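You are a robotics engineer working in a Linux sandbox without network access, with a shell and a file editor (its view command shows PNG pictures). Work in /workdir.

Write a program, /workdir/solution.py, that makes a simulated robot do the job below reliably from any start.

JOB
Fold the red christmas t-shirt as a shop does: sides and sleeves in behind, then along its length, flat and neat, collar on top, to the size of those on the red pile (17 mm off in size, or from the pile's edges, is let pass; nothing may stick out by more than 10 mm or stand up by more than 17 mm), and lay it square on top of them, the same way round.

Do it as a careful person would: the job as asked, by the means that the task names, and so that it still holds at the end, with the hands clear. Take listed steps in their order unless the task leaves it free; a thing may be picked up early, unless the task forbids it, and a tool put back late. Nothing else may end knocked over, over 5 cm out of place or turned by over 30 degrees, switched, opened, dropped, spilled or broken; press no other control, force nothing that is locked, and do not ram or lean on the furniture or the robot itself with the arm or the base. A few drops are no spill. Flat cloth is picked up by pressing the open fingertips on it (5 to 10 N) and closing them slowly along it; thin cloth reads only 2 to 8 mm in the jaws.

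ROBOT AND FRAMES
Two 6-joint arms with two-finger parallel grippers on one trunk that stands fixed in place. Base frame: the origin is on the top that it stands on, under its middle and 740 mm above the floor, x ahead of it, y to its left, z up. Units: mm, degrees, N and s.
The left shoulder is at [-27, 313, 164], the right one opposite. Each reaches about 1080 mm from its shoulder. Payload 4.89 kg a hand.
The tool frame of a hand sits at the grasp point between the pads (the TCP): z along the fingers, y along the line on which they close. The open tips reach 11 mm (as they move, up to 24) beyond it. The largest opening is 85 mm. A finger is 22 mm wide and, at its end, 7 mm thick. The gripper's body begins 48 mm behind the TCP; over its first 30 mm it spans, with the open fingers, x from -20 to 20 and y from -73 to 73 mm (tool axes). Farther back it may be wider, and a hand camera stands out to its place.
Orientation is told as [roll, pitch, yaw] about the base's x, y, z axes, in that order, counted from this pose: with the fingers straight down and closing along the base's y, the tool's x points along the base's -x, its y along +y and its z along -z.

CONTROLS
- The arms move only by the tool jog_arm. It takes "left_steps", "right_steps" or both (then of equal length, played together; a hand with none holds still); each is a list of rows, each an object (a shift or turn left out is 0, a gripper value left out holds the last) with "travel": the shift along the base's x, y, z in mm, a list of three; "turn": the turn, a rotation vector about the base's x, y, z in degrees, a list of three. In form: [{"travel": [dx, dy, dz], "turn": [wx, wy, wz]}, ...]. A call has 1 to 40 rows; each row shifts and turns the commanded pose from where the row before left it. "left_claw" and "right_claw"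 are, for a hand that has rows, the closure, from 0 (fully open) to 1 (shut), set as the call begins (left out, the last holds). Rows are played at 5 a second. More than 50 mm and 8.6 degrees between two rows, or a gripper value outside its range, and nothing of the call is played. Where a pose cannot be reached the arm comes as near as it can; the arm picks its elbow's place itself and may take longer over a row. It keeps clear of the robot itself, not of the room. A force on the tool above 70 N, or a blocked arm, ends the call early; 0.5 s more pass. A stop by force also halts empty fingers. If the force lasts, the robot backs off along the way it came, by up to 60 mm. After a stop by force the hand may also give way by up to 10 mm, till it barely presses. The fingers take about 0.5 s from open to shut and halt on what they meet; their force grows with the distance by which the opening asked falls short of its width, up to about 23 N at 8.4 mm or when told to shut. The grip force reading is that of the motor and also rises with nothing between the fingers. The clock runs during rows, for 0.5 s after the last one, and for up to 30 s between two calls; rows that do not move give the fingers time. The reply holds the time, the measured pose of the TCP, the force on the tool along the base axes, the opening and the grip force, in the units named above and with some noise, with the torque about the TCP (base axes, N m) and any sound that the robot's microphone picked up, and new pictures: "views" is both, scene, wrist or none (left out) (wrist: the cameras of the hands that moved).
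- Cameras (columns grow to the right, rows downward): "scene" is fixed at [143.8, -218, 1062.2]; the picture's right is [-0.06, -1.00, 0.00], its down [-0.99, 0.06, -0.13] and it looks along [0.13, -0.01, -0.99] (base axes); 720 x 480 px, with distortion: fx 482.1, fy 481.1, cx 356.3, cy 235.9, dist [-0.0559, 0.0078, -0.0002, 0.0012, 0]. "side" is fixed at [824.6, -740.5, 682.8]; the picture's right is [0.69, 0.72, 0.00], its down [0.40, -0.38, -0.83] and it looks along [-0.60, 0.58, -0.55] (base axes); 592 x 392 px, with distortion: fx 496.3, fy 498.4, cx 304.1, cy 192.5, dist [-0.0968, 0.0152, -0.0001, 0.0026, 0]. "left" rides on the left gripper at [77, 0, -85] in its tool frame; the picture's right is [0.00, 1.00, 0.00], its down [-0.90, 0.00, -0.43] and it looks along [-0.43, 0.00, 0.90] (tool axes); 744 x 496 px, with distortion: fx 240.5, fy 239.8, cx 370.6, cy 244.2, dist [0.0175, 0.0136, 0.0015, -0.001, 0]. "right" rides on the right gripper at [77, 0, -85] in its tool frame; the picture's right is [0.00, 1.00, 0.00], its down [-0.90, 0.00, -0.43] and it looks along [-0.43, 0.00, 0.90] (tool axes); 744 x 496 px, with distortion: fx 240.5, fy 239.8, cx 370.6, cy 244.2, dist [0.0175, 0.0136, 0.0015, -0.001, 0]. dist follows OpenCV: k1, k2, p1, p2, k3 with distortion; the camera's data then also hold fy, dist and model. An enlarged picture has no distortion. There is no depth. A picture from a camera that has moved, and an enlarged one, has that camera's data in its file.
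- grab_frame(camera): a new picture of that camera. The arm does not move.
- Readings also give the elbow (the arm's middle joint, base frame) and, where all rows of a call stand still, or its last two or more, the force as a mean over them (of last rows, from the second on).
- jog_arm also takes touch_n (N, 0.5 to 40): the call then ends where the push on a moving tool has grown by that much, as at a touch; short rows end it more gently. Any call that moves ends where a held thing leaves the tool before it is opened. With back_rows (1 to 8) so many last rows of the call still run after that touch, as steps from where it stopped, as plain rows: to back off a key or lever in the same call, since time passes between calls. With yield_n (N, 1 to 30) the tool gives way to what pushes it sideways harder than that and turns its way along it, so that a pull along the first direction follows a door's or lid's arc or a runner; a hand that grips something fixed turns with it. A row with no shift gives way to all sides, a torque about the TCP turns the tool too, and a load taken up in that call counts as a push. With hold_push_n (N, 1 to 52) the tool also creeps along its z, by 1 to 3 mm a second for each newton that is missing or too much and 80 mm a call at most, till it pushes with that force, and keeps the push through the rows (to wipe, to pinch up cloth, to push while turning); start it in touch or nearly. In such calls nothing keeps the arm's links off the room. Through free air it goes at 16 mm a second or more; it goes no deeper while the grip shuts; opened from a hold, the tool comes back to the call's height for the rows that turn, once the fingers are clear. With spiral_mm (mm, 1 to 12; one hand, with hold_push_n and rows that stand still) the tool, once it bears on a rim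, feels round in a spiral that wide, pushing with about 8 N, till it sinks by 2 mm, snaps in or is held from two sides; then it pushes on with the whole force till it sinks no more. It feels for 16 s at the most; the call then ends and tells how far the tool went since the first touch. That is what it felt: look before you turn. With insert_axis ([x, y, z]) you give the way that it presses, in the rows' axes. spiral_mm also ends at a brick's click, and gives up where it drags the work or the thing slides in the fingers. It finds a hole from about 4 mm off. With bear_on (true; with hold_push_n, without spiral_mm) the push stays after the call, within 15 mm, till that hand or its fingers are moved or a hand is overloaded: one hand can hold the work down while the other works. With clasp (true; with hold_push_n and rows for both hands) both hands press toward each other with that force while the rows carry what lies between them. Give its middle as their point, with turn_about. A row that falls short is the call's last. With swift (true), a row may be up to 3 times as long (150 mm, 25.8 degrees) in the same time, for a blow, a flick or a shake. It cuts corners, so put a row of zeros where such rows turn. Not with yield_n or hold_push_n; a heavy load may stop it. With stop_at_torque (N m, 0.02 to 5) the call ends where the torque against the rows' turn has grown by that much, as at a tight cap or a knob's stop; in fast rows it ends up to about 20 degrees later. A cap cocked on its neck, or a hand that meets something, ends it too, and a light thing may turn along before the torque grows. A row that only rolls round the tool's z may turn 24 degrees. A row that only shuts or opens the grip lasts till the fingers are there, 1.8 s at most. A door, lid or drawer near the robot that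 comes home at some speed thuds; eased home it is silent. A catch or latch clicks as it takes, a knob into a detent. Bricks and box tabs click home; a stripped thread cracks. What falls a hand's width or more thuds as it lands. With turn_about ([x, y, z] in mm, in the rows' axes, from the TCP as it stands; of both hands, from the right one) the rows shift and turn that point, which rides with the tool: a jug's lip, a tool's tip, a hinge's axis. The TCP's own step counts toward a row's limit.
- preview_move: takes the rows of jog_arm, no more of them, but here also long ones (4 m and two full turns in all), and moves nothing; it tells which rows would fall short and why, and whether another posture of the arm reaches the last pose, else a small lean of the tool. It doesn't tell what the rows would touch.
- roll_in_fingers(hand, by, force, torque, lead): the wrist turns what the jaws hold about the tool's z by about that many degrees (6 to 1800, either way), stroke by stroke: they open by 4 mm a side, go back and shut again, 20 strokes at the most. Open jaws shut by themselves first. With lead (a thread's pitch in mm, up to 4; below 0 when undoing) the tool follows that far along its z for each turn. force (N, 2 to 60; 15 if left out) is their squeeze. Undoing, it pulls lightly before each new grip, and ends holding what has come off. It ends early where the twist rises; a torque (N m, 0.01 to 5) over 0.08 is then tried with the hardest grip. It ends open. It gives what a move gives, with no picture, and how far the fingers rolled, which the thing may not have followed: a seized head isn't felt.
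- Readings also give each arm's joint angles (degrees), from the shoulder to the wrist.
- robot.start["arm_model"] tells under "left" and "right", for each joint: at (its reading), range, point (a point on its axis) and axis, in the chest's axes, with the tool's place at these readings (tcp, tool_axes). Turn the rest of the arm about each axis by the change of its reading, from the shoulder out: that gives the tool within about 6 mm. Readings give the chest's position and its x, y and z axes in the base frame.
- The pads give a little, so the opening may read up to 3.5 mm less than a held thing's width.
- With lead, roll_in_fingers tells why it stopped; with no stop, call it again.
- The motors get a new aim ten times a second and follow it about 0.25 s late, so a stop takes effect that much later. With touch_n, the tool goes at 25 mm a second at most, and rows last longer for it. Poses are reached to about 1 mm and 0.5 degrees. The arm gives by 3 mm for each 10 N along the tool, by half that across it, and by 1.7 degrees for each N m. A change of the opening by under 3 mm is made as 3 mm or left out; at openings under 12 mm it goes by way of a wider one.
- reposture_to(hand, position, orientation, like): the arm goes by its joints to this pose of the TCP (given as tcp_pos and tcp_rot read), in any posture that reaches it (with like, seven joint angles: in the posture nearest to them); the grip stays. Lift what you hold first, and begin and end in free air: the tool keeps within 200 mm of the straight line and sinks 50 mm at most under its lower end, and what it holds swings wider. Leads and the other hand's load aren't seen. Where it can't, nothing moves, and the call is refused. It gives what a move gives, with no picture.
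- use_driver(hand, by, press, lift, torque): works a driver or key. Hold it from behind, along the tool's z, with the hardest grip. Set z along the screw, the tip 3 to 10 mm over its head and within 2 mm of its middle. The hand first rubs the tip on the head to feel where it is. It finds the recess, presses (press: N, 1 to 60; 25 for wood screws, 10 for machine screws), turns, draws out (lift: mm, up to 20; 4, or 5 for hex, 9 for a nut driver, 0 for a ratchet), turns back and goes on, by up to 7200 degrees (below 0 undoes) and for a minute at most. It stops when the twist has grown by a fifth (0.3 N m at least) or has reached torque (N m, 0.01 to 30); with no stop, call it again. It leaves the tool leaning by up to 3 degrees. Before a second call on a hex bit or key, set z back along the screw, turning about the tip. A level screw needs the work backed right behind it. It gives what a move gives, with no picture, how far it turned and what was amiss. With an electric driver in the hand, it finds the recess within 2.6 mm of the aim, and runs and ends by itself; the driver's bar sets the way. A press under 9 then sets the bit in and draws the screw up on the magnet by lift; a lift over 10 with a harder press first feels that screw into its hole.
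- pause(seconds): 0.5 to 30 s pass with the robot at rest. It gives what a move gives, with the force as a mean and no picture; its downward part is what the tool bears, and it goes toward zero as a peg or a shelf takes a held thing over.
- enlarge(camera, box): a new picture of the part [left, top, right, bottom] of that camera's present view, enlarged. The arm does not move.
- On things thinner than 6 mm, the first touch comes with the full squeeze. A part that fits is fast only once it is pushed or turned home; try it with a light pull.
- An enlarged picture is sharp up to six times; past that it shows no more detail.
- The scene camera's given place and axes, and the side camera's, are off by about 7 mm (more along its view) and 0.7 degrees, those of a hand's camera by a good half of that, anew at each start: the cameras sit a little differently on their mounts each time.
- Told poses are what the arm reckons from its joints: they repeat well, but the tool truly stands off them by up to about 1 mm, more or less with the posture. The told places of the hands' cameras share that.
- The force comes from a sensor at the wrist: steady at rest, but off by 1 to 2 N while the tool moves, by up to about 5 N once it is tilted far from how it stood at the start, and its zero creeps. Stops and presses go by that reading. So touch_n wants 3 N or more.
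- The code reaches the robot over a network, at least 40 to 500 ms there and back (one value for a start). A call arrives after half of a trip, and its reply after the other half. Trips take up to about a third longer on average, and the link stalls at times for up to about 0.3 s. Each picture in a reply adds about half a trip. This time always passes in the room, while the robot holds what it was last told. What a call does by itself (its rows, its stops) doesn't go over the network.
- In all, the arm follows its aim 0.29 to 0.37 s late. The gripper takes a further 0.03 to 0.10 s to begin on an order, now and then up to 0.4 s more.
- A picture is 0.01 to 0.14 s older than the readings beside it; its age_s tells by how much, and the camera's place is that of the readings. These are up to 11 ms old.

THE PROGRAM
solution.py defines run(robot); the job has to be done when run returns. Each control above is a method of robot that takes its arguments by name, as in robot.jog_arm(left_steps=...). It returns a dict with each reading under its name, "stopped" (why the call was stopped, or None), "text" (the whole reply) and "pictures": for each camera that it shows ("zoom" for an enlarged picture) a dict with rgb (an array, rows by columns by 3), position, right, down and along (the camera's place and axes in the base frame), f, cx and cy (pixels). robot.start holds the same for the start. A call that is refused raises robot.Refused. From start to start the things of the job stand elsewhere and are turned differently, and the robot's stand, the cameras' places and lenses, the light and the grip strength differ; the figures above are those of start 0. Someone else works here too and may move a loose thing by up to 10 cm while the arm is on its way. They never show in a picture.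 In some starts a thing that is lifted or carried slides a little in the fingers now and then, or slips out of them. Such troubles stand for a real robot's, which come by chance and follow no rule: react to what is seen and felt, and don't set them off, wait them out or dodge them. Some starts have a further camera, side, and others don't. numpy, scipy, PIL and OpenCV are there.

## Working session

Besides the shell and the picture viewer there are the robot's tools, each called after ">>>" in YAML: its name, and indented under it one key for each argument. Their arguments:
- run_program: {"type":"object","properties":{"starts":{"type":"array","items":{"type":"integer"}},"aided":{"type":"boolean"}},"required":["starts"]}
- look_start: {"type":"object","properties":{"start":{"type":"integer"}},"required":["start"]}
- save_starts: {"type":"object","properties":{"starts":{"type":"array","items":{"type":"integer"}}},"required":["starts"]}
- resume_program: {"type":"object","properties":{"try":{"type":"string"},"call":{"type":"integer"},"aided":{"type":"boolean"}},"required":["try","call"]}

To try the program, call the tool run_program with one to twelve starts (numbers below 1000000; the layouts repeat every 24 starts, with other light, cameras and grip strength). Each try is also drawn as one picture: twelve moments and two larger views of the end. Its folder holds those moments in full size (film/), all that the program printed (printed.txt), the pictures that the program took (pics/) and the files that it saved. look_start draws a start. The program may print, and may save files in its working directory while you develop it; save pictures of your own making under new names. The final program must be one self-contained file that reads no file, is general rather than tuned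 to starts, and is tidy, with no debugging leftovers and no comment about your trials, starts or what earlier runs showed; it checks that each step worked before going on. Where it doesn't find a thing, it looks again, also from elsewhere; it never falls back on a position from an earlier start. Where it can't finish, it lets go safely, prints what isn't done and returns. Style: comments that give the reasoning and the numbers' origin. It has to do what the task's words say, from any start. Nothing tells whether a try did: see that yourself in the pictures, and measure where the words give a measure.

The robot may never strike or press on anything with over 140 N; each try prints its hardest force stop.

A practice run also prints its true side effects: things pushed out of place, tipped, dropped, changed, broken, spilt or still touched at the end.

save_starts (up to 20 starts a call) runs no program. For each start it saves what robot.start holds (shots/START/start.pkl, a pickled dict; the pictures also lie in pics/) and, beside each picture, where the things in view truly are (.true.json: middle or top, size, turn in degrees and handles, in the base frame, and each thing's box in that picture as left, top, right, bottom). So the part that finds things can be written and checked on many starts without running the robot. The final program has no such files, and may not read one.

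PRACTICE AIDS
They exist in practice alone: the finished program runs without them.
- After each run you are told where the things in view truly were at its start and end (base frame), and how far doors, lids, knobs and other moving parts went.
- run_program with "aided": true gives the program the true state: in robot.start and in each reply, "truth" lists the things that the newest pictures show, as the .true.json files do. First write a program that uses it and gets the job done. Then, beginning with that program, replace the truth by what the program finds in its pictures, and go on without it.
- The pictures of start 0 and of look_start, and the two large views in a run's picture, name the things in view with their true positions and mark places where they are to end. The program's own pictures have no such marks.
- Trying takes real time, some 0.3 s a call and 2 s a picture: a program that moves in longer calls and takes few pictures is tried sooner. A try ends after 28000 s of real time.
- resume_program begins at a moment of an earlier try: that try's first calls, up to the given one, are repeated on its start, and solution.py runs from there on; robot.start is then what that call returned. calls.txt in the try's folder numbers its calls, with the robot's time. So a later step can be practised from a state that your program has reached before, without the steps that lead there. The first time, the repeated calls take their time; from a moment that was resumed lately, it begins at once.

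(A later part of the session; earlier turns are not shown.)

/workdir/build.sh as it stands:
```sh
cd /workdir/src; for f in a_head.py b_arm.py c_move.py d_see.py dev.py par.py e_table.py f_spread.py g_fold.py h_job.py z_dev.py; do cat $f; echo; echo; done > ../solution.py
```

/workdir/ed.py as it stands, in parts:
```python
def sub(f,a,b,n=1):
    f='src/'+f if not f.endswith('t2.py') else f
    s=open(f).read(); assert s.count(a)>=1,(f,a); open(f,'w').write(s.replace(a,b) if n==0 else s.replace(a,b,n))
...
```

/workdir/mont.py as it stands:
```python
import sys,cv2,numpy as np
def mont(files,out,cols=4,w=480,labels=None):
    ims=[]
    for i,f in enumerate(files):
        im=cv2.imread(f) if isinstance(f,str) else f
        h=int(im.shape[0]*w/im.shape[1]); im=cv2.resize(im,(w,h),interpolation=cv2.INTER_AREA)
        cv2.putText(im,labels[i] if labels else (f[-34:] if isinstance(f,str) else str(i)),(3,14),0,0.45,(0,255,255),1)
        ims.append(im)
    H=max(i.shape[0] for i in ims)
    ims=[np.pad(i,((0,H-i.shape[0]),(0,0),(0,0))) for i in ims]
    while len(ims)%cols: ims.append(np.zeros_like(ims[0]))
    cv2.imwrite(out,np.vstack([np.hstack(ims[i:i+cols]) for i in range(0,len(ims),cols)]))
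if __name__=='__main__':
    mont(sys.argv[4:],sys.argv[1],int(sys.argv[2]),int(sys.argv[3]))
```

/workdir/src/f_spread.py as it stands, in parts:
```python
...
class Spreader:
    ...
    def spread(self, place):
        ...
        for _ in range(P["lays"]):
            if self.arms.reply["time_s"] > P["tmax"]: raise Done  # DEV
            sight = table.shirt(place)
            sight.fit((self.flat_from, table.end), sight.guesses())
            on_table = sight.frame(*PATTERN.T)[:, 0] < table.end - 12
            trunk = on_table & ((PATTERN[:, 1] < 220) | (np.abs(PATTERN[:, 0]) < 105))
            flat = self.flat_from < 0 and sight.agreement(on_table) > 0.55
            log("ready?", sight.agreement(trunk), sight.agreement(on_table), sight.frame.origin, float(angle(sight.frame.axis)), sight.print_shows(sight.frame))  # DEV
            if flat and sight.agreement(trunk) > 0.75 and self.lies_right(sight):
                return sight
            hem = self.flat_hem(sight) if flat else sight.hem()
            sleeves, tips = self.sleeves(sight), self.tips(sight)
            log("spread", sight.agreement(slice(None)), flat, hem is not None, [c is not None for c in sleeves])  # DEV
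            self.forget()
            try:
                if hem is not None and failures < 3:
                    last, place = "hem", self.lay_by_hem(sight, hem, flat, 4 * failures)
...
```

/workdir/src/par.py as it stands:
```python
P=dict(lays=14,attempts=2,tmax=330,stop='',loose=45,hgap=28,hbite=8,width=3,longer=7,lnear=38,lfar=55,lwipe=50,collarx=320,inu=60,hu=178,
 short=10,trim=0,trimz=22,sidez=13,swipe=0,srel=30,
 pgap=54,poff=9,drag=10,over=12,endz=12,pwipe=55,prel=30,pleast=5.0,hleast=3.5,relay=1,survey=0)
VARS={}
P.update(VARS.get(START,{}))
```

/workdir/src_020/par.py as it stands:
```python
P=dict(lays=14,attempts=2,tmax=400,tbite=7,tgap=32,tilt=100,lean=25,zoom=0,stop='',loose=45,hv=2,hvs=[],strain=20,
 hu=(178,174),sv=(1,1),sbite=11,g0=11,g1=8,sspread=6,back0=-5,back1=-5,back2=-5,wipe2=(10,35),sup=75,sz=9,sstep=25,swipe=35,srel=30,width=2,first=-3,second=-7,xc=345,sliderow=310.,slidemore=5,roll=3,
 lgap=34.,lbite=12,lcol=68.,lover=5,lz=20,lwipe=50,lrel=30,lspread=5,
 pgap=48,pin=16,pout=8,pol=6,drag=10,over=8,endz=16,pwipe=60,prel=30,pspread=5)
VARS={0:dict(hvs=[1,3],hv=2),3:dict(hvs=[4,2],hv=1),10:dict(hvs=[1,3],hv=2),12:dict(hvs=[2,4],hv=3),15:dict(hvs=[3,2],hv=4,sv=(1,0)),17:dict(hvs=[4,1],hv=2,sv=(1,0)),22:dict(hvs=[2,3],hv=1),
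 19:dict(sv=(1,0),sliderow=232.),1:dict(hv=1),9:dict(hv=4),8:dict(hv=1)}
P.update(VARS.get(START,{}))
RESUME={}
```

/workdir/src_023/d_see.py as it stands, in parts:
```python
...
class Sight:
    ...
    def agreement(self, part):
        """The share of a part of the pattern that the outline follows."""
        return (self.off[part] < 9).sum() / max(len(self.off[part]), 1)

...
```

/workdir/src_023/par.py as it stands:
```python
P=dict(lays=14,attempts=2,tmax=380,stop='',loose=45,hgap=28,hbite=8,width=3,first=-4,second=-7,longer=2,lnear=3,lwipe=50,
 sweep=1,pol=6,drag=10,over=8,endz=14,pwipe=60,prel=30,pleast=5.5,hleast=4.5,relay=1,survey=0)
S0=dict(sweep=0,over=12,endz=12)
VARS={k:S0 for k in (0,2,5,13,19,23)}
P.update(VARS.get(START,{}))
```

```bash
cd /workdir && python3 - <<'E'
from ed import *
sub('f_spread.py','sight.agreement(trunk) > 0.75','sight.agreement(trunk) > 0.7')
sub('par.py','VARS={}','VARS={2:dict(hu=195),8:dict(hu=195),16:dict(hu=195),6:dict(swipe=15),14:dict(swipe=15)}')
E
sh build.sh
```

```text
(no output)
```

>>> run_program:
  starts: [0,1,2,4,6,19,5,8,14,16,18,20]
  aided: true

```text
start 0: the program ran to its end; ended at 348 s after 203 calls; force stops 0; side effects: none; picture: runs/024_start0/film.png
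truly, at the start (base frame, mm): red christmas t-shirt middle [228.0, -138.0, 26.0], its own corners (two of the hem, then the upper outer ends) [[211.0, -130.0, 1.0], [241.0, -189.0, 1.0], [260.0, -227.0, 5.0], [167.0, -60.0, 1.0]], the middle of its top edge [220.0, -252.0, 1.0], 24% lying open
truly, at the end (base frame, mm): red christmas t-shirt middle [286.0, -166.0, 2.0], its own corners (two of the hem, then the upper outer ends) [[416.0, 71.0, 18.0], [119.0, 34.0, 8.0], [183.0, -306.0, 28.0], [459.0, -253.0, -63.0]], the middle of its top edge [296.0, -357.0, 2.0], 88% lying open; folded red t-shirt middle [128.0, 219.0, 31.0], turned 116.0 degrees; folded red t-shirt middle [121.0, 214.0, 10.0], turned 114.0 degrees
Trying again: the fingers did not catch the cloth
Trying again: the shirt's tail is not to be seen

start 1: the program ran to its end; ended at 414 s after 247 calls; force stops 0; side effects: none; picture: runs/024_start1/film.png
truly, at the start (base frame, mm): red christmas t-shirt middle [124.0, -143.0, 26.0], its own corners (two of the hem, then the upper outer ends) [[105.0, -142.0, 1.0], [155.0, -186.0, 1.0], [187.0, -214.0, 5.0], [39.0, -93.0, 1.0]], the middle of its top edge [160.0, -252.0, 1.0], 24% lying open
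truly, at the end (base frame, mm): red christmas t-shirt middle [421.0, -175.0, -22.0], its own corners (two of the hem, then the upper outer ends) [[377.0, -207.0, 18.0], [481.0, -189.0, -92.0], [447.0, -201.0, -202.0], [442.0, -257.0, 30.0]], the middle of its top edge [445.0, -331.0, 2.0], 24% lying open
Trying again: a place is out of reach
Trouble: the packet is not of the pile's size

start 2: the program ran to its end; ended at 305 s after 198 calls; force stops 0; side effects: none; picture: runs/024_start2/film.png
truly, at the start (base frame, mm): red christmas t-shirt middle [160.0, -120.0, 26.0], its own corners (two of the hem, then the upper outer ends) [[141.0, -122.0, 1.0], [196.0, -160.0, 1.0], [231.0, -183.0, 5.0], [69.0, -82.0, 1.0]], the middle of its top edge [209.0, -225.0, 1.0], 24% lying open; folded red t-shirt middle [264.0, 175.0, 31.0], turned 86.0 degrees; folded red t-shirt middle [254.0, 176.0, 10.0], turned 83.0 degrees
truly, at the end (base frame, mm): red christmas t-shirt middle [254.0, 188.0, 56.0], its own corners (two of the hem, then the upper outer ends) [[177.0, 167.0, 48.0], [161.0, 219.0, 55.0], [218.0, 241.0, 50.0], [222.0, 180.0, 53.0]], the middle of its top edge [148.0, 169.0, 59.0], 25% lying open; folded red t-shirt middle [263.0, 175.0, 31.0], turned 86.0 degrees; folded red t-shirt middle [254.0, 176.0, 10.0], turned 83.0 degrees

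start 4: the program ran to its end; ended at 338 s after 218 calls; force stops 0; side effects: xmas tee on the floor; picture: runs/024_start4/film.png
truly, at the start (base frame, mm): red christmas t-shirt middle [137.0, -179.0, 26.0], its own corners (two of the hem, then the upper outer ends) [[121.0, -167.0, 1.0], [138.0, -232.0, 1.0], [149.0, -273.0, 5.0], [94.0, -90.0, 1.0]], the middle of its top edge [105.0, -289.0, 1.0], 24% lying open; folded red t-shirt middle [217.0, 195.0, 31.0], turned 62.0 degrees; folded red t-shirt middle [208.0, 191.0, 10.0], turned 59.0 degrees
truly, at the end (base frame, mm): red christmas t-shirt middle [470.0, -142.0, -722.0], its own corners (two of the hem, then the upper outer ends) [[585.0, -284.0, -730.0], [481.0, -261.0, -728.0], [486.0, -4.0, -736.0], [490.0, -167.0, -739.0]], the middle of its top edge [375.0, -167.0, -734.0], 33% lying open
Trouble: the first fold lies too far from its line
Trouble: the shirt is not to be seen

start 6: the program ran to its end; ended at 367 s after 218 calls; force stops 0; side effects: none; picture: runs/024_start6/film.png
truly, at the start (base frame, mm): red christmas t-shirt middle [217.0, 20.0, 26.0], its own corners (two of the hem, then the upper outer ends) [[199.0, 26.0, 1.0], [234.0, -31.0, 1.0], [256.0, -66.0, 5.0], [149.0, 92.0, 1.0]], the middle of its top edge [219.0, -95.0, 1.0], 24% lying open; folded red t-shirt middle [308.0, 364.0, 31.0], turned 91.0 degrees; folded red t-shirt middle [298.0, 361.0, 10.0], turned 88.0 degrees
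truly, at the end (base frame, mm): red christmas t-shirt middle [287.0, -92.0, 4.0], its own corners (two of the hem, then the upper outer ends) [[449.0, 120.0, 7.0], [458.0, -170.0, -70.0], [259.0, -348.0, 2.0], [160.0, 58.0, 3.0]], the middle of its top edge [169.0, -173.0, 2.0], 78% lying open; folded red t-shirt middle [308.0, 364.0, 31.0], turned 91.0 degrees; folded red t-shirt middle [298.0, 361.0, 10.0], turned 88.0 degrees

start 19: the program ran to its end; ended at 414 s after 245 calls; force stops 0; side effects: none; picture: runs/024_start19/film.png
truly, at the start (base frame, mm): red christmas t-shirt middle [165.0, -84.0, 26.0], its own corners (two of the hem, then the upper outer ends) [[148.0, -74.0, 1.0], [172.0, -137.0, 1.0], [187.0, -176.0, 5.0], [112.0, 0.0, 1.0]], the middle of its top edge [146.0, -197.0, 1.0], 24% lying open; folded red t-shirt middle [297.0, 217.0, 31.0], turned 88.0 degrees; folded red t-shirt middle [287.0, 216.0, 10.0], turned 85.0 degrees
truly, at the end (base frame, mm): red christmas t-shirt middle [303.0, 220.0, 59.0], its own corners (two of the hem, then the upper outer ends) [[275.0, 222.0, 50.0], [233.0, 280.0, 49.0], [226.0, 320.0, 54.0], [342.0, 166.0, 58.0]], the middle of its top edge [227.0, 161.0, 44.0], 27% lying open; folded red t-shirt middle [296.0, 217.0, 31.0], turned 88.0 degrees; folded red t-shirt middle [287.0, 216.0, 10.0], turned 85.0 degrees
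Trying again: the fingers did not catch the cloth
Trying again: the fingers did not catch the cloth
Trying again: the fingers did not catch the cloth
Trying again: the fingers did not catch the cloth

start 5: the program ran to its end; ended at 356 s after 213 calls; force stops 0; side effects: none; picture: runs/024_start5/film.png
truly, at the start (base frame, mm): red christmas t-shirt middle [250.0, 126.0, 26.0], its own corners (two of the hem, then the upper outer ends) [[265.0, 114.0, 1.0], [252.0, 180.0, 1.0], [244.0, 221.0, 5.0], [288.0, 35.0, 1.0]], the middle of its top edge [289.0, 235.0, 1.0], 24% lying open; folded red t-shirt middle [209.0, -223.0, 31.0], turned -64.0 degrees; folded red t-shirt middle [216.0, -218.0, 10.0], turned -66.0 degrees
truly, at the end (base frame, mm): red christmas t-shirt middle [206.0, -228.0, 56.0], its own corners (two of the hem, then the upper outer ends) [[259.0, -154.0, 62.0], [282.0, -217.0, 58.0], [239.0, -226.0, 53.0], [213.0, -175.0, 60.0]], the middle of its top edge [281.0, -176.0, 48.0], 29% lying open; folded red t-shirt middle [214.0, -223.0, 31.0], turned -62.0 degrees; folded red t-shirt middle [220.0, -219.0, 10.0], turned -65.0 degrees

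start 8: the program ran to its end; ended at 321 s after 202 calls; force stops 0; side effects: xmas tee is still touched; picture: runs/024_start8/film.png
truly, at the start (base frame, mm): red christmas t-shirt middle [227.0, 110.0, 26.0], its own corners (two of the hem, then the upper outer ends) [[243.0, 100.0, 1.0], [221.0, 163.0, 1.0], [206.0, 202.0, 5.0], [278.0, 25.0, 1.0]], the middle of its top edge [248.0, 223.0, 1.0], 24% lying open
truly, at the end (base frame, mm): red christmas t-shirt middle [157.0, -229.0, 54.0], its own corners (two of the hem, then the upper outer ends) [[251.0, -155.0, 63.0], [248.0, -238.0, 57.0], [220.0, -268.0, 51.0], [181.0, -164.0, 50.0]], the middle of its top edge [241.0, -211.0, 64.0], 27% lying open; folded red t-shirt middle [145.0, -207.0, 31.0], turned -95.0 degrees; folded red t-shirt middle [155.0, -209.0, 10.0], turned -98.0 degrees

start 14: the program ran to its end; ended at 368 s after 193 calls; force stops 0; side effects: none; picture: runs/024_start14/film.png
truly, at the start (base frame, mm): red christmas t-shirt middle [238.0, 142.0, 26.0], its own corners (two of the hem, then the upper outer ends) [[257.0, 142.0, 1.0], [204.0, 183.0, 1.0], [170.0, 208.0, 5.0], [327.0, 99.0, 1.0]], the middle of its top edge [194.0, 248.0, 1.0], 24% lying open; folded red t-shirt middle [251.0, -272.0, 31.0], turned -74.0 degrees; folded red t-shirt middle [261.0, -261.0, 10.0], turned -76.0 degrees
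truly, at the end (base frame, mm): red christmas t-shirt middle [218.0, -248.0, 53.0], its own corners (two of the hem, then the upper outer ends) [[328.0, -218.0, 65.0], [364.0, -291.0, 60.0], [63.0, -278.0, 6.0], [248.0, -177.0, 50.0]], the middle of its top edge [236.0, -160.0, 53.0], 34% lying open; folded red t-shirt middle [252.0, -272.0, 31.0], turned -74.0 degrees; folded red t-shirt middle [261.0, -261.0, 10.0], turned -76.0 degrees

start 16: the program ran to its end; ended at 344 s after 224 calls; force stops 0; side effects: none; picture: runs/024_start16/film.png
truly, at the start (base frame, mm): red christmas t-shirt middle [257.0, 42.0, 26.0], its own corners (two of the hem, then the upper outer ends) [[276.0, 43.0, 1.0], [222.0, 82.0, 1.0], [187.0, 106.0, 5.0], [347.0, 2.0, 1.0]], the middle of its top edge [210.0, 147.0, 1.0], 24% lying open; folded red t-shirt middle [267.0, -276.0, 31.0], turned -99.0 degrees; folded red t-shirt middle [277.0, -279.0, 10.0], turned -101.0 degrees
truly, at the end (base frame, mm): red christmas t-shirt middle [297.0, -276.0, 56.0], its own corners (two of the hem, then the upper outer ends) [[400.0, -264.0, 52.0], [363.0, -322.0, 52.0], [296.0, -263.0, 73.0], [334.0, -248.0, 66.0]], the middle of its top edge [389.0, -311.0, 55.0], 26% lying open; folded red t-shirt middle [278.0, -278.0, 31.0], turned -100.0 degrees; folded red t-shirt middle [277.0, -279.0, 10.0], turned -102.0 degrees
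Trying again: the fingers did not catch the cloth

start 18: the program ran to its end; ended at 337 s after 204 calls; force stops 0; side effects: none; picture: runs/024_start18/film.png
truly, at the start (base frame, mm): red christmas t-shirt middle [191.0, 17.0, 26.0], its own corners (two of the hem, then the upper outer ends) [[208.0, 11.0, 1.0], [173.0, 68.0, 1.0], [151.0, 103.0, 5.0], [258.0, -55.0, 1.0]], the middle of its top edge [188.0, 132.0, 1.0], 24% lying open
truly, at the end (base frame, mm): red christmas t-shirt middle [295.0, 124.0, 7.0], its own corners (two of the hem, then the upper outer ends) [[477.0, -72.0, 12.0], [506.0, 206.0, 2.0], [184.0, 287.0, 2.0], [213.0, -23.0, 27.0]], the middle of its top edge [235.0, 175.0, 10.0], 73% lying open; folded red t-shirt middle [91.0, -197.0, 10.0], turned -78.0 degrees; folded red t-shirt middle [81.0, -209.0, 31.0], turned -75.0 degrees
Trying again: the shirt's tail is not to be seen

start 20: the program ran to its end; ended at 421 s after 264 calls; force stops 0; side effects: none; picture: runs/024_start20/film.png
truly, at the start (base frame, mm): red christmas t-shirt middle [243.0, 8.0, 26.0], its own corners (two of the hem, then the upper outer ends) [[260.0, 0.0, 1.0], [228.0, 59.0, 1.0], [208.0, 96.0, 5.0], [306.0, -68.0, 1.0]], the middle of its top edge [247.0, 123.0, 1.0], 24% lying open; folded red t-shirt middle [264.0, -224.0, 31.0], turned -70.0 degrees; folded red t-shirt middle [272.0, -215.0, 10.0], turned -72.0 degrees
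truly, at the end (base frame, mm): red christmas t-shirt middle [268.0, -206.0, 58.0], its own corners (two of the hem, then the upper outer ends) [[345.0, -145.0, 57.0], [282.0, -182.0, 43.0], [354.0, -289.0, 48.0], [280.0, -131.0, 53.0]], the middle of its top edge [266.0, -118.0, 68.0], 25% lying open; folded red t-shirt middle [305.0, -209.0, 31.0], turned -72.0 degrees; folded red t-shirt middle [313.0, -199.0, 10.0], turned -74.0 degrees
Trying again: the fingers did not catch the cloth
Trying again: the fingers did not catch the cloth
Trying again: the fingers did not catch the cloth
Trying again: the fingers did not catch the cloth
```

```bash
cd /workdir; cat sheet.py; python3 sheet.py 024 v/m.png 250 8 half,trim,strip,arc,packet,wlift,final 2 19 5 8 14 16 20 1; for k in 2 19 5 8 14 16 20 1; do echo "== $k"; grep -E "^(side|trim|first|half|slide|strip|arc|packet|inspect|TRUTH|TROUBLE)" runs/024_start$k/log.txt | cut -c1-210; done
```

```text
"""python3 sheet.py run out width cols start[:a-b]... -> one row of snaps per start"""
import sys,glob,cv2,numpy as np
from mont import mont
run,out,w,cols=sys.argv[1],sys.argv[2],int(sys.argv[3]),int(sys.argv[4]); pat=sys.argv[5].split(','); ims=[];L=[]
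for k in sys.argv[6:]:
    fs=[f for f in sorted(glob.glob(f'runs/{run}_start{k}/s[0-9]*.png')) if any(p in f.split('/')[-1] for p in pat)]
    for f in fs:
        im=cv2.imread(f); h=max(im.shape[:2]); ims.append(np.pad(im,((0,h-im.shape[0]),(0,h-im.shape[1]),(0,0)))); L.append(f"{k} {f.split('/')[-1][1:-4]}")
mont(ims,out,cols,w,L)
== 2
slide [13.6, 86.3] 60.0
half [-0.4, 2.4] 0.73 [162, 155, 154, 154, 156, 157, 153, 154, 160, 171, 184, 191, 149]
side -1 0 [91.7, 91.7] [147.9, 195] [287.5, 48] -97.1 [[422, 22, 0, -97, 0, 0], [430, -323, 0, 83, 0, 0]]
trim 0 3.1 0.0
trim 1 1.85 0.0
slide [-71.5, -145.4] [-60, -42]
half [2.3, 1.5] -0.57 [95, 97, 96, 97, 96, 96, 96, 97, 96, 96, 96, 93, 92]
first [97.1, 95.4]
side 1 45 [86.3, 88] [152.3, 193.5] [334.5, 39.5] -82.9 [[195, 13, 0, 97, 0, 0], [193, -326, 0, 52, 14, 16]]
trim 0 -9.6 -4.0
trim 1 -14.4 0.0
strip [180.9, 445.6] [82, 85, 86, 87, 88, 88, 89, 90, 89, 89, 89, 85] [90, 90, 89, 89, 88, 88, 87, 86, 87, 88, 89, 90] [[0, 3], [416, 438]]
arc 165.6 391.1 429.1 0.67 [-5.6, 430] -0.53
packet [182.3, 230.3] [206.6, 222.4] [87, 89, 91, 91, 90, 88] [89, 90, 88, 86, 88, 89]
slide [41, 41] 40.0
packet [182.9, 230.1] [207, 223.4] [83, 85, 88, 90, 91, 89] [88, 89, 90, 90, 90, 90]
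inspect [-1.9, -1.5, 30.7, 26.3] [[11.7, 8.9]]
TRUTH corners [[-65, -82], [118, -60], [65, 130], [-90, 100]] thick 44.0 neck [-14, 114.3] pile err [-0.5, -2.8] 0.42
== 19
slide [16.7, 109.3] 60.0
half [-5.6, 2.5] 2.7 [166, 152, 150, 152, 155, 158, 161, 162, 207, 219, 229, 206, 142]
side -1 0 [92.3, 92.3] [138.5, 165.1] [284.9, 99.2] -91.7 [[412, 87, 0, -91, 0, 0], [432, -265, 0, 89, 0, 0]]
trim 0 10.0 0.0
trim 1 8.7 0.0
slide [-56.4, -94.7] [-60, -60]
half [6.3, -0.4] -2.7 [91, 96, 99, 100, 101, 100, 100, 100, 112, 114, 114, 115, 103]
first [94.6, 112.8]
side 1 25 [89.9, 71.8] [158.9, 178] [328.6, 96.6] -86.3 [[182, 78, 0, 93, 0, 0], [182, -270, 0, 68, 7, 14]]
trim 0 2.1 4.6
trim 1 -5.7 0.0
strip [192.1, 451.1] [79, 83, 87, 88, 88, 87, 87, 85, 83, 94, 93, 96] [95, 95, 95, 96, 95, 93, 93, 94, 94, 94, 96, 96] [[16, -0], [418, 433]]
arc 107.8 391.2 429.2 0.72 [-5.5, 433.6] 2.3
packet [194.4, 240.8] [202.8, 223.1] [89, 88, 95, 96, 92, 90] [97, 94, 94, 94, 95, 97]
slide [44.6, 44.6] 40.0
packet [205.9, 239.9] [196.8, 220.8] [81, 82, 92, 96, 103, 100] [103, 102, 102, 100, 101, 103]
TROUBLE the fingers did not catch the cloth ['lay:1637', 'carry:1681', 'pinch:473']
packet [206.6, 239.2] [183.8, 208.2] [79, 83, 90, 95, 101, 90] [102, 102, 103, 102, 101, 98]
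TROUBLE the fingers did not catch the cloth ['lay:1637', 'carry:1681', 'pinch:473']
packet [200.6, 239.2] [181.2, 218.4] [73, 88, 90, 98, 99, 79] [98, 100, 100, 99, 100, 100]
inspect [23.1, 2.7, 19.9, -5.9] []
TRUTH corners [[-98, -61], [86, -98], [91, 76], [-94, 80]] thick 71.0 neck [-39.1, 29.7] pile err [-1.97, -1.14] 0.36
TROUBLE the fingers did not catch the cloth ['carry:1681', 'pinch:473']
TROUBLE the fingers did not catch the cloth ['carry:1681', 'pinch:473']
inspect [26.4, 1.3, 37.9, -4.6] [[-19.8, 18.4]]
TRUTH corners [[-62, -102], [126, -57], [106, 95], [-122, 62]] thick 56.0 neck [-58.4, 67] pile err [-1.9, -2.1] 0.36
== 5
side 1 25 [92.8, 92.8] [144.1, 177] [333.4, -57.8] 78.8 [[568, 260, 0, 53, -3, -3], [466, -75, 0, 78, 0, 0]]
trim 0 7.2 0.0
trim 1 11.4 0.0
half [-6.4, 0.3] 0.67 [93, 92, 91, 91, 90, 88, 87, 87, 86, 89, 94, 98, 101]
first [91.7, 86.5]
side -1 45 [93.9, 99.2] [148.1, 178] [328.7, -57.2] 79.0 [[229, 323, 0, -55, 10, -12], [196, -22, 0, 80, 0, 0]]
trim 0 8.4 2.0
trim 1 8.7 0.0
strip [214.2, 434.7] [96, 96, 96, 98, 99, 99, 100, 101, 100, 101, 103, 105] [91, 92, 93, 93, 94, 94, 94, 93, 93, 97, 101, 105] [[1, 0], [421, 423]]
arc 140.7 383.4 422.8 0.85 [5.1, 421.8] -2.8
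packet [222, 221.7] [197.8, 203.3] [87, 93, 97, 103, 106, 111] [100, 100, 100, 104, 108, 109]
inspect [20.2, -2.5, 27.3, 1.5] [[8.1, 4.5]]
TRUTH corners [[-86, -100], [100, -95], [107, 78], [-90, 97]] thick 41.0 neck [-10, 81.2] pile err [-4.6, -2.1] -2.2
== 8
side 1 25 [92.8, 92.8] [146.6, 195] [349.9, -84.1] 81.7 [[585, 232, 0, 55, -6, -5], [485, -95, 0, -99, 0, 0]]
trim 0 4.7 0.0
trim 1 3.0 0.0
half [2.6, 2.3] 0.37 [104, 101, 100, 101, 99, 99, 98, 95, 93, 93, 94, 94, 93]
first [102.6, 93.8]
side -1 25 [82.9, 91.7] [146.4, 195] [336, -84.5] 81.5 [[202, 286, 0, -73, 6, -14], [203, -56, 0, -98, 0, 0]]
trim 0 9.3 19.2
trim 1 -0.65 12.4
strip [184.8, 442.4] [88, 90, 90, 90, 91, 92, 92, 91, 88, 89, 90, 91] [92, 92, 92, 91, 90, 89, 89, 88, 86, 88, 91, 92] [[2, 1], [423, 428]]
arc 119.0 388.1 426.1 0.78 [5.7, 426.7] -1.61
packet [189.8, 230] [211.1, 218] [94, 92, 89, 91, 92, 93] [86, 92, 91, 93, 93, 94]
inspect [7.8, -2, 42.6, 14.9] [[37.2, 13.3]]
TRUTH corners [[-55, -98], [131, -56], [75, 133], [-100, 97]] thick 32.0 neck [-4.4, 96] pile err [-0.6, 2.8] -0.1
== 14
side 1 0 [92.1, 92.1] [145.4, 178] [332.3, -107.6] 79.4 [[565, 215, 0, 79, -2, -2], [466, -124, 0, 79, 0, 0]]
trim 0 17.2 0.0
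trim 1 2.8 0.0
half [-1.7, 3.7] 0.49 [87, 89, 90, 91, 92, 93, 94, 95, 94, 95, 97, 99, 97]
first [88, 98.2]
side -1 25 [96.2, 86] [149.8, 178] [322.4, -109.6] 79.4 [[221, 272, 0, -75, 4, -10], [188, -75, 0, 80, 0, 0]]
trim 0 7.8 1.56
trim 1 5.2 12.1
strip [185, 441] [92, 92, 92, 92, 92, 91, 90, 89, 89, 90, 92, 92] [92, 91, 92, 92, 91, 90, 89, 87, 84, 81, 81, 80] [[-0, 9], [428, 418]]
arc 89.7 387.8 425.8 0.6 [-13.2, 424.5] -0.61
packet [206.7, 217.8] [215.5, 201.3] [89, 94, 97, 99, 101, 102] [97, 97, 99, 101, 103, 102]
inspect [35, 53, 10, 1] []
TRUTH corners [[-87, -147], [27, -140], [93, 112], [-101, 88]] thick 42.0 neck [-112.1, 15.5] pile err [-1.58, 1.27] 0.11
== 16
slide [-3.3, -22.7] -60.0
half [-0.6, -0.44] -1.1 [163, 159, 157, 156, 156, 155, 156, 156, 168, 179, 193, 203, 145]
side 1 0 [91.8, 91.8] [146.4, 156.6] [331.8, -109.2] 80.1 [[538, 210, 0, 80, 0, 0], [467, -124, 0, 80, 0, 0]]
trim 0 10.0 0.0
trim 1 12.9 0.0
half [-4.7, -1.2] 1.09 [89, 90, 91, 92, 92, 92, 93, 93, 93, 93, 95, 97, 97]
first [89.5, 95.6]
side -1 25 [94.1, 87.9] [151.4, 192.5] [325.7, -107] 80.7 [[200, 266, 0, -74, 5, -12], [189, -76, 0, 81, 0, 0]]
trim 0 8.9 1.78
trim 1 9.5 13.1
strip [193.7, 426.6] [88, 85, 83, 80, 77, 77, 78, 81, 84, 88, 92, 95] [93, 95, 96, 97, 96, 96, 95, 95, 93, 93, 96, 97] [[3, -0], [413, 413]]
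arc 92.4 364.9 414.3 0.89 [7, 428.2] 1.24
packet [194.9, 225.5] [216.2, 208.3] [97, 96, 92, 94, 96, 97] [88, 90, 91, 91, 95, 96]
TROUBLE the fingers did not catch the cloth ['lay:1637', 'carry:1681', 'pinch:473']
packet [197.3, 223.8] [212.5, 193.7] [97, 96, 93, 94, 96, 96] [88, 90, 91, 91, 94, 98]
inspect [22.8, -15.9, 17.5, 26.7] [[-4.7, 34.7]]
TRUTH corners [[80, -71], [99, 108], [-85, 125], [-112, -54]] thick 41.0 neck [13.2, 115] pile err [-2.5, -8.7] 0.99
== 20
side 1 0 [91.9, 91.9] [146.1, 178] [332.2, -69.2] 80.2 [[561, 256, 0, 80, -0, -0], [467, -83, 0, 80, 0, 0]]
trim 0 7.9 0.0
trim 1 2.6 0.0
half [1.73, 1.39] -0.36 [97, 100, 101, 102, 102, 100, 99, 97, 95, 94, 94, 94, 93]
first [103.7, 93.7]
side -1 45 [80.2, 90.2] [149.2, 178] [319.4, -68.3] 79.4 [[218, 312, 0, -55, 10, -12], [185, -34, 0, 80, 0, 0]]
trim 0 9.3 -7.9
trim 1 -15.7 0.0
strip [194.2, 434.6] [96, 97, 93, 88, 86, 82, 77, 74, 80, 84, 95, 92] [81, 87, 92, 95, 97, 97, 96, 95, 93, 92, 93, 94] [[11, 1], [423, 417]]
arc 135.5 384.2 422.2 0.96 [4.1, 428.4] 3.8
packet [196.4, 227.4] [182.3, 201.9] [83, 82, 86, 86, 96, 89] [95, 97, 98, 98, 97, 97]
TROUBLE the fingers did not catch the cloth ['lay:1637', 'carry:1681', 'pinch:473']
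packet [199, 226.6] [186, 202.7] [86, 86, 85, 88, 96, 85] [97, 98, 99, 99, 98, 95]
TROUBLE the fingers did not catch the cloth ['lay:1637', 'carry:1681', 'pinch:473']
packet [198.6, 227.1] [174.8, 198.7] [79, 85, 84, 87, 95, 91] [94, 97, 99, 99, 98, 94]
inspect [23.4, 10.9, 14.4, 1] []
TRUTH corners [[-93, -66], [75, -110], [95, 57], [-89, 95]] thick 64.0 neck [-94.7, -29] pile err [-2.3, -1.3] -0.45
TROUBLE the fingers did not catch the cloth ['carry:1681', 'pinch:473']
TROUBLE the fingers did not catch the cloth ['carry:1681', 'pinch:473']
inspect [27.4, -26.1, 29.7, 40] [[-1, 22.8]]
TRUTH corners [[-94, -127], [88, -103], [119, 42], [-104, 59]] thick 56.0 neck [-98.6, -9] pile err [0.6, -41.2] 2.6
== 1
TROUBLE a place is out of reach ['lay_by_sleeves:1251', 'pinch:466', 'press:452', 'play:369']
slide [9.1, 61.8] 60.0
half [0.35, 1.62] 0.88 [160, 158, 158, 158, 158, 158, 159, 159, 160, 169, 175, 180, 150]
side -1 0 [91, 91] [150.7, 178] [286.3, 32.3] -94.0 [[425, 14, 0, -94, 0, 0], [431, -338, 0, 86, 0, 0]]
trim 0 13.9 0.0
trim 1 4.0 0.0
slide [-69.4, -127.6] [-60, -42]
half [-3.6, 1.2] 0.67 [96, 97, 98, 101, 101, 99, 97, 96, 94, 92, 94, 92, 85]
first [102.1, 92]
side 1 45 [79.9, 90] [148.5, 177.2] [329, 26.3] -81.5 [[194, -3, 0, -82, 0, 0], [214, -349, 0, 53, 14, 16]]
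trim 0 -2.6 -10.6
trim 1 10.0 0.0
strip [178.5, 430.7] [76, 78, 83, 85, 87, 89, 81, 73, 72, 64, 47, 39] [88, 89, 89, 88, 88, 88, 88, 87, 86, 86, 86, 87] [[5, 0], [265, 431]]
arc 81.4 279.8 317.8 0.48 [-39.2, 408] 4.3
TROUBLE the packet is not of the pile's size ['job:1714', 'persist:1434', 'lay:1632', 'measure:1625']
```

View /workdir/v/m.png

```text
read_image /workdir/v/m.png failed: ret.returncode=1, ret.stderr=b'convert: the picture is 2000x4250 pixels; each side may be at most 4096\n'
```

```bash
cd /workdir && python3 sheet.py 024 v/m.png 250 8 half,strip,packet,wlift,final 2 19 5 8 && python3 sheet.py 024 v/m2.png 250 8 half,strip,packet,wlift,final 14 16 20 1
```

```text
(no output)
```

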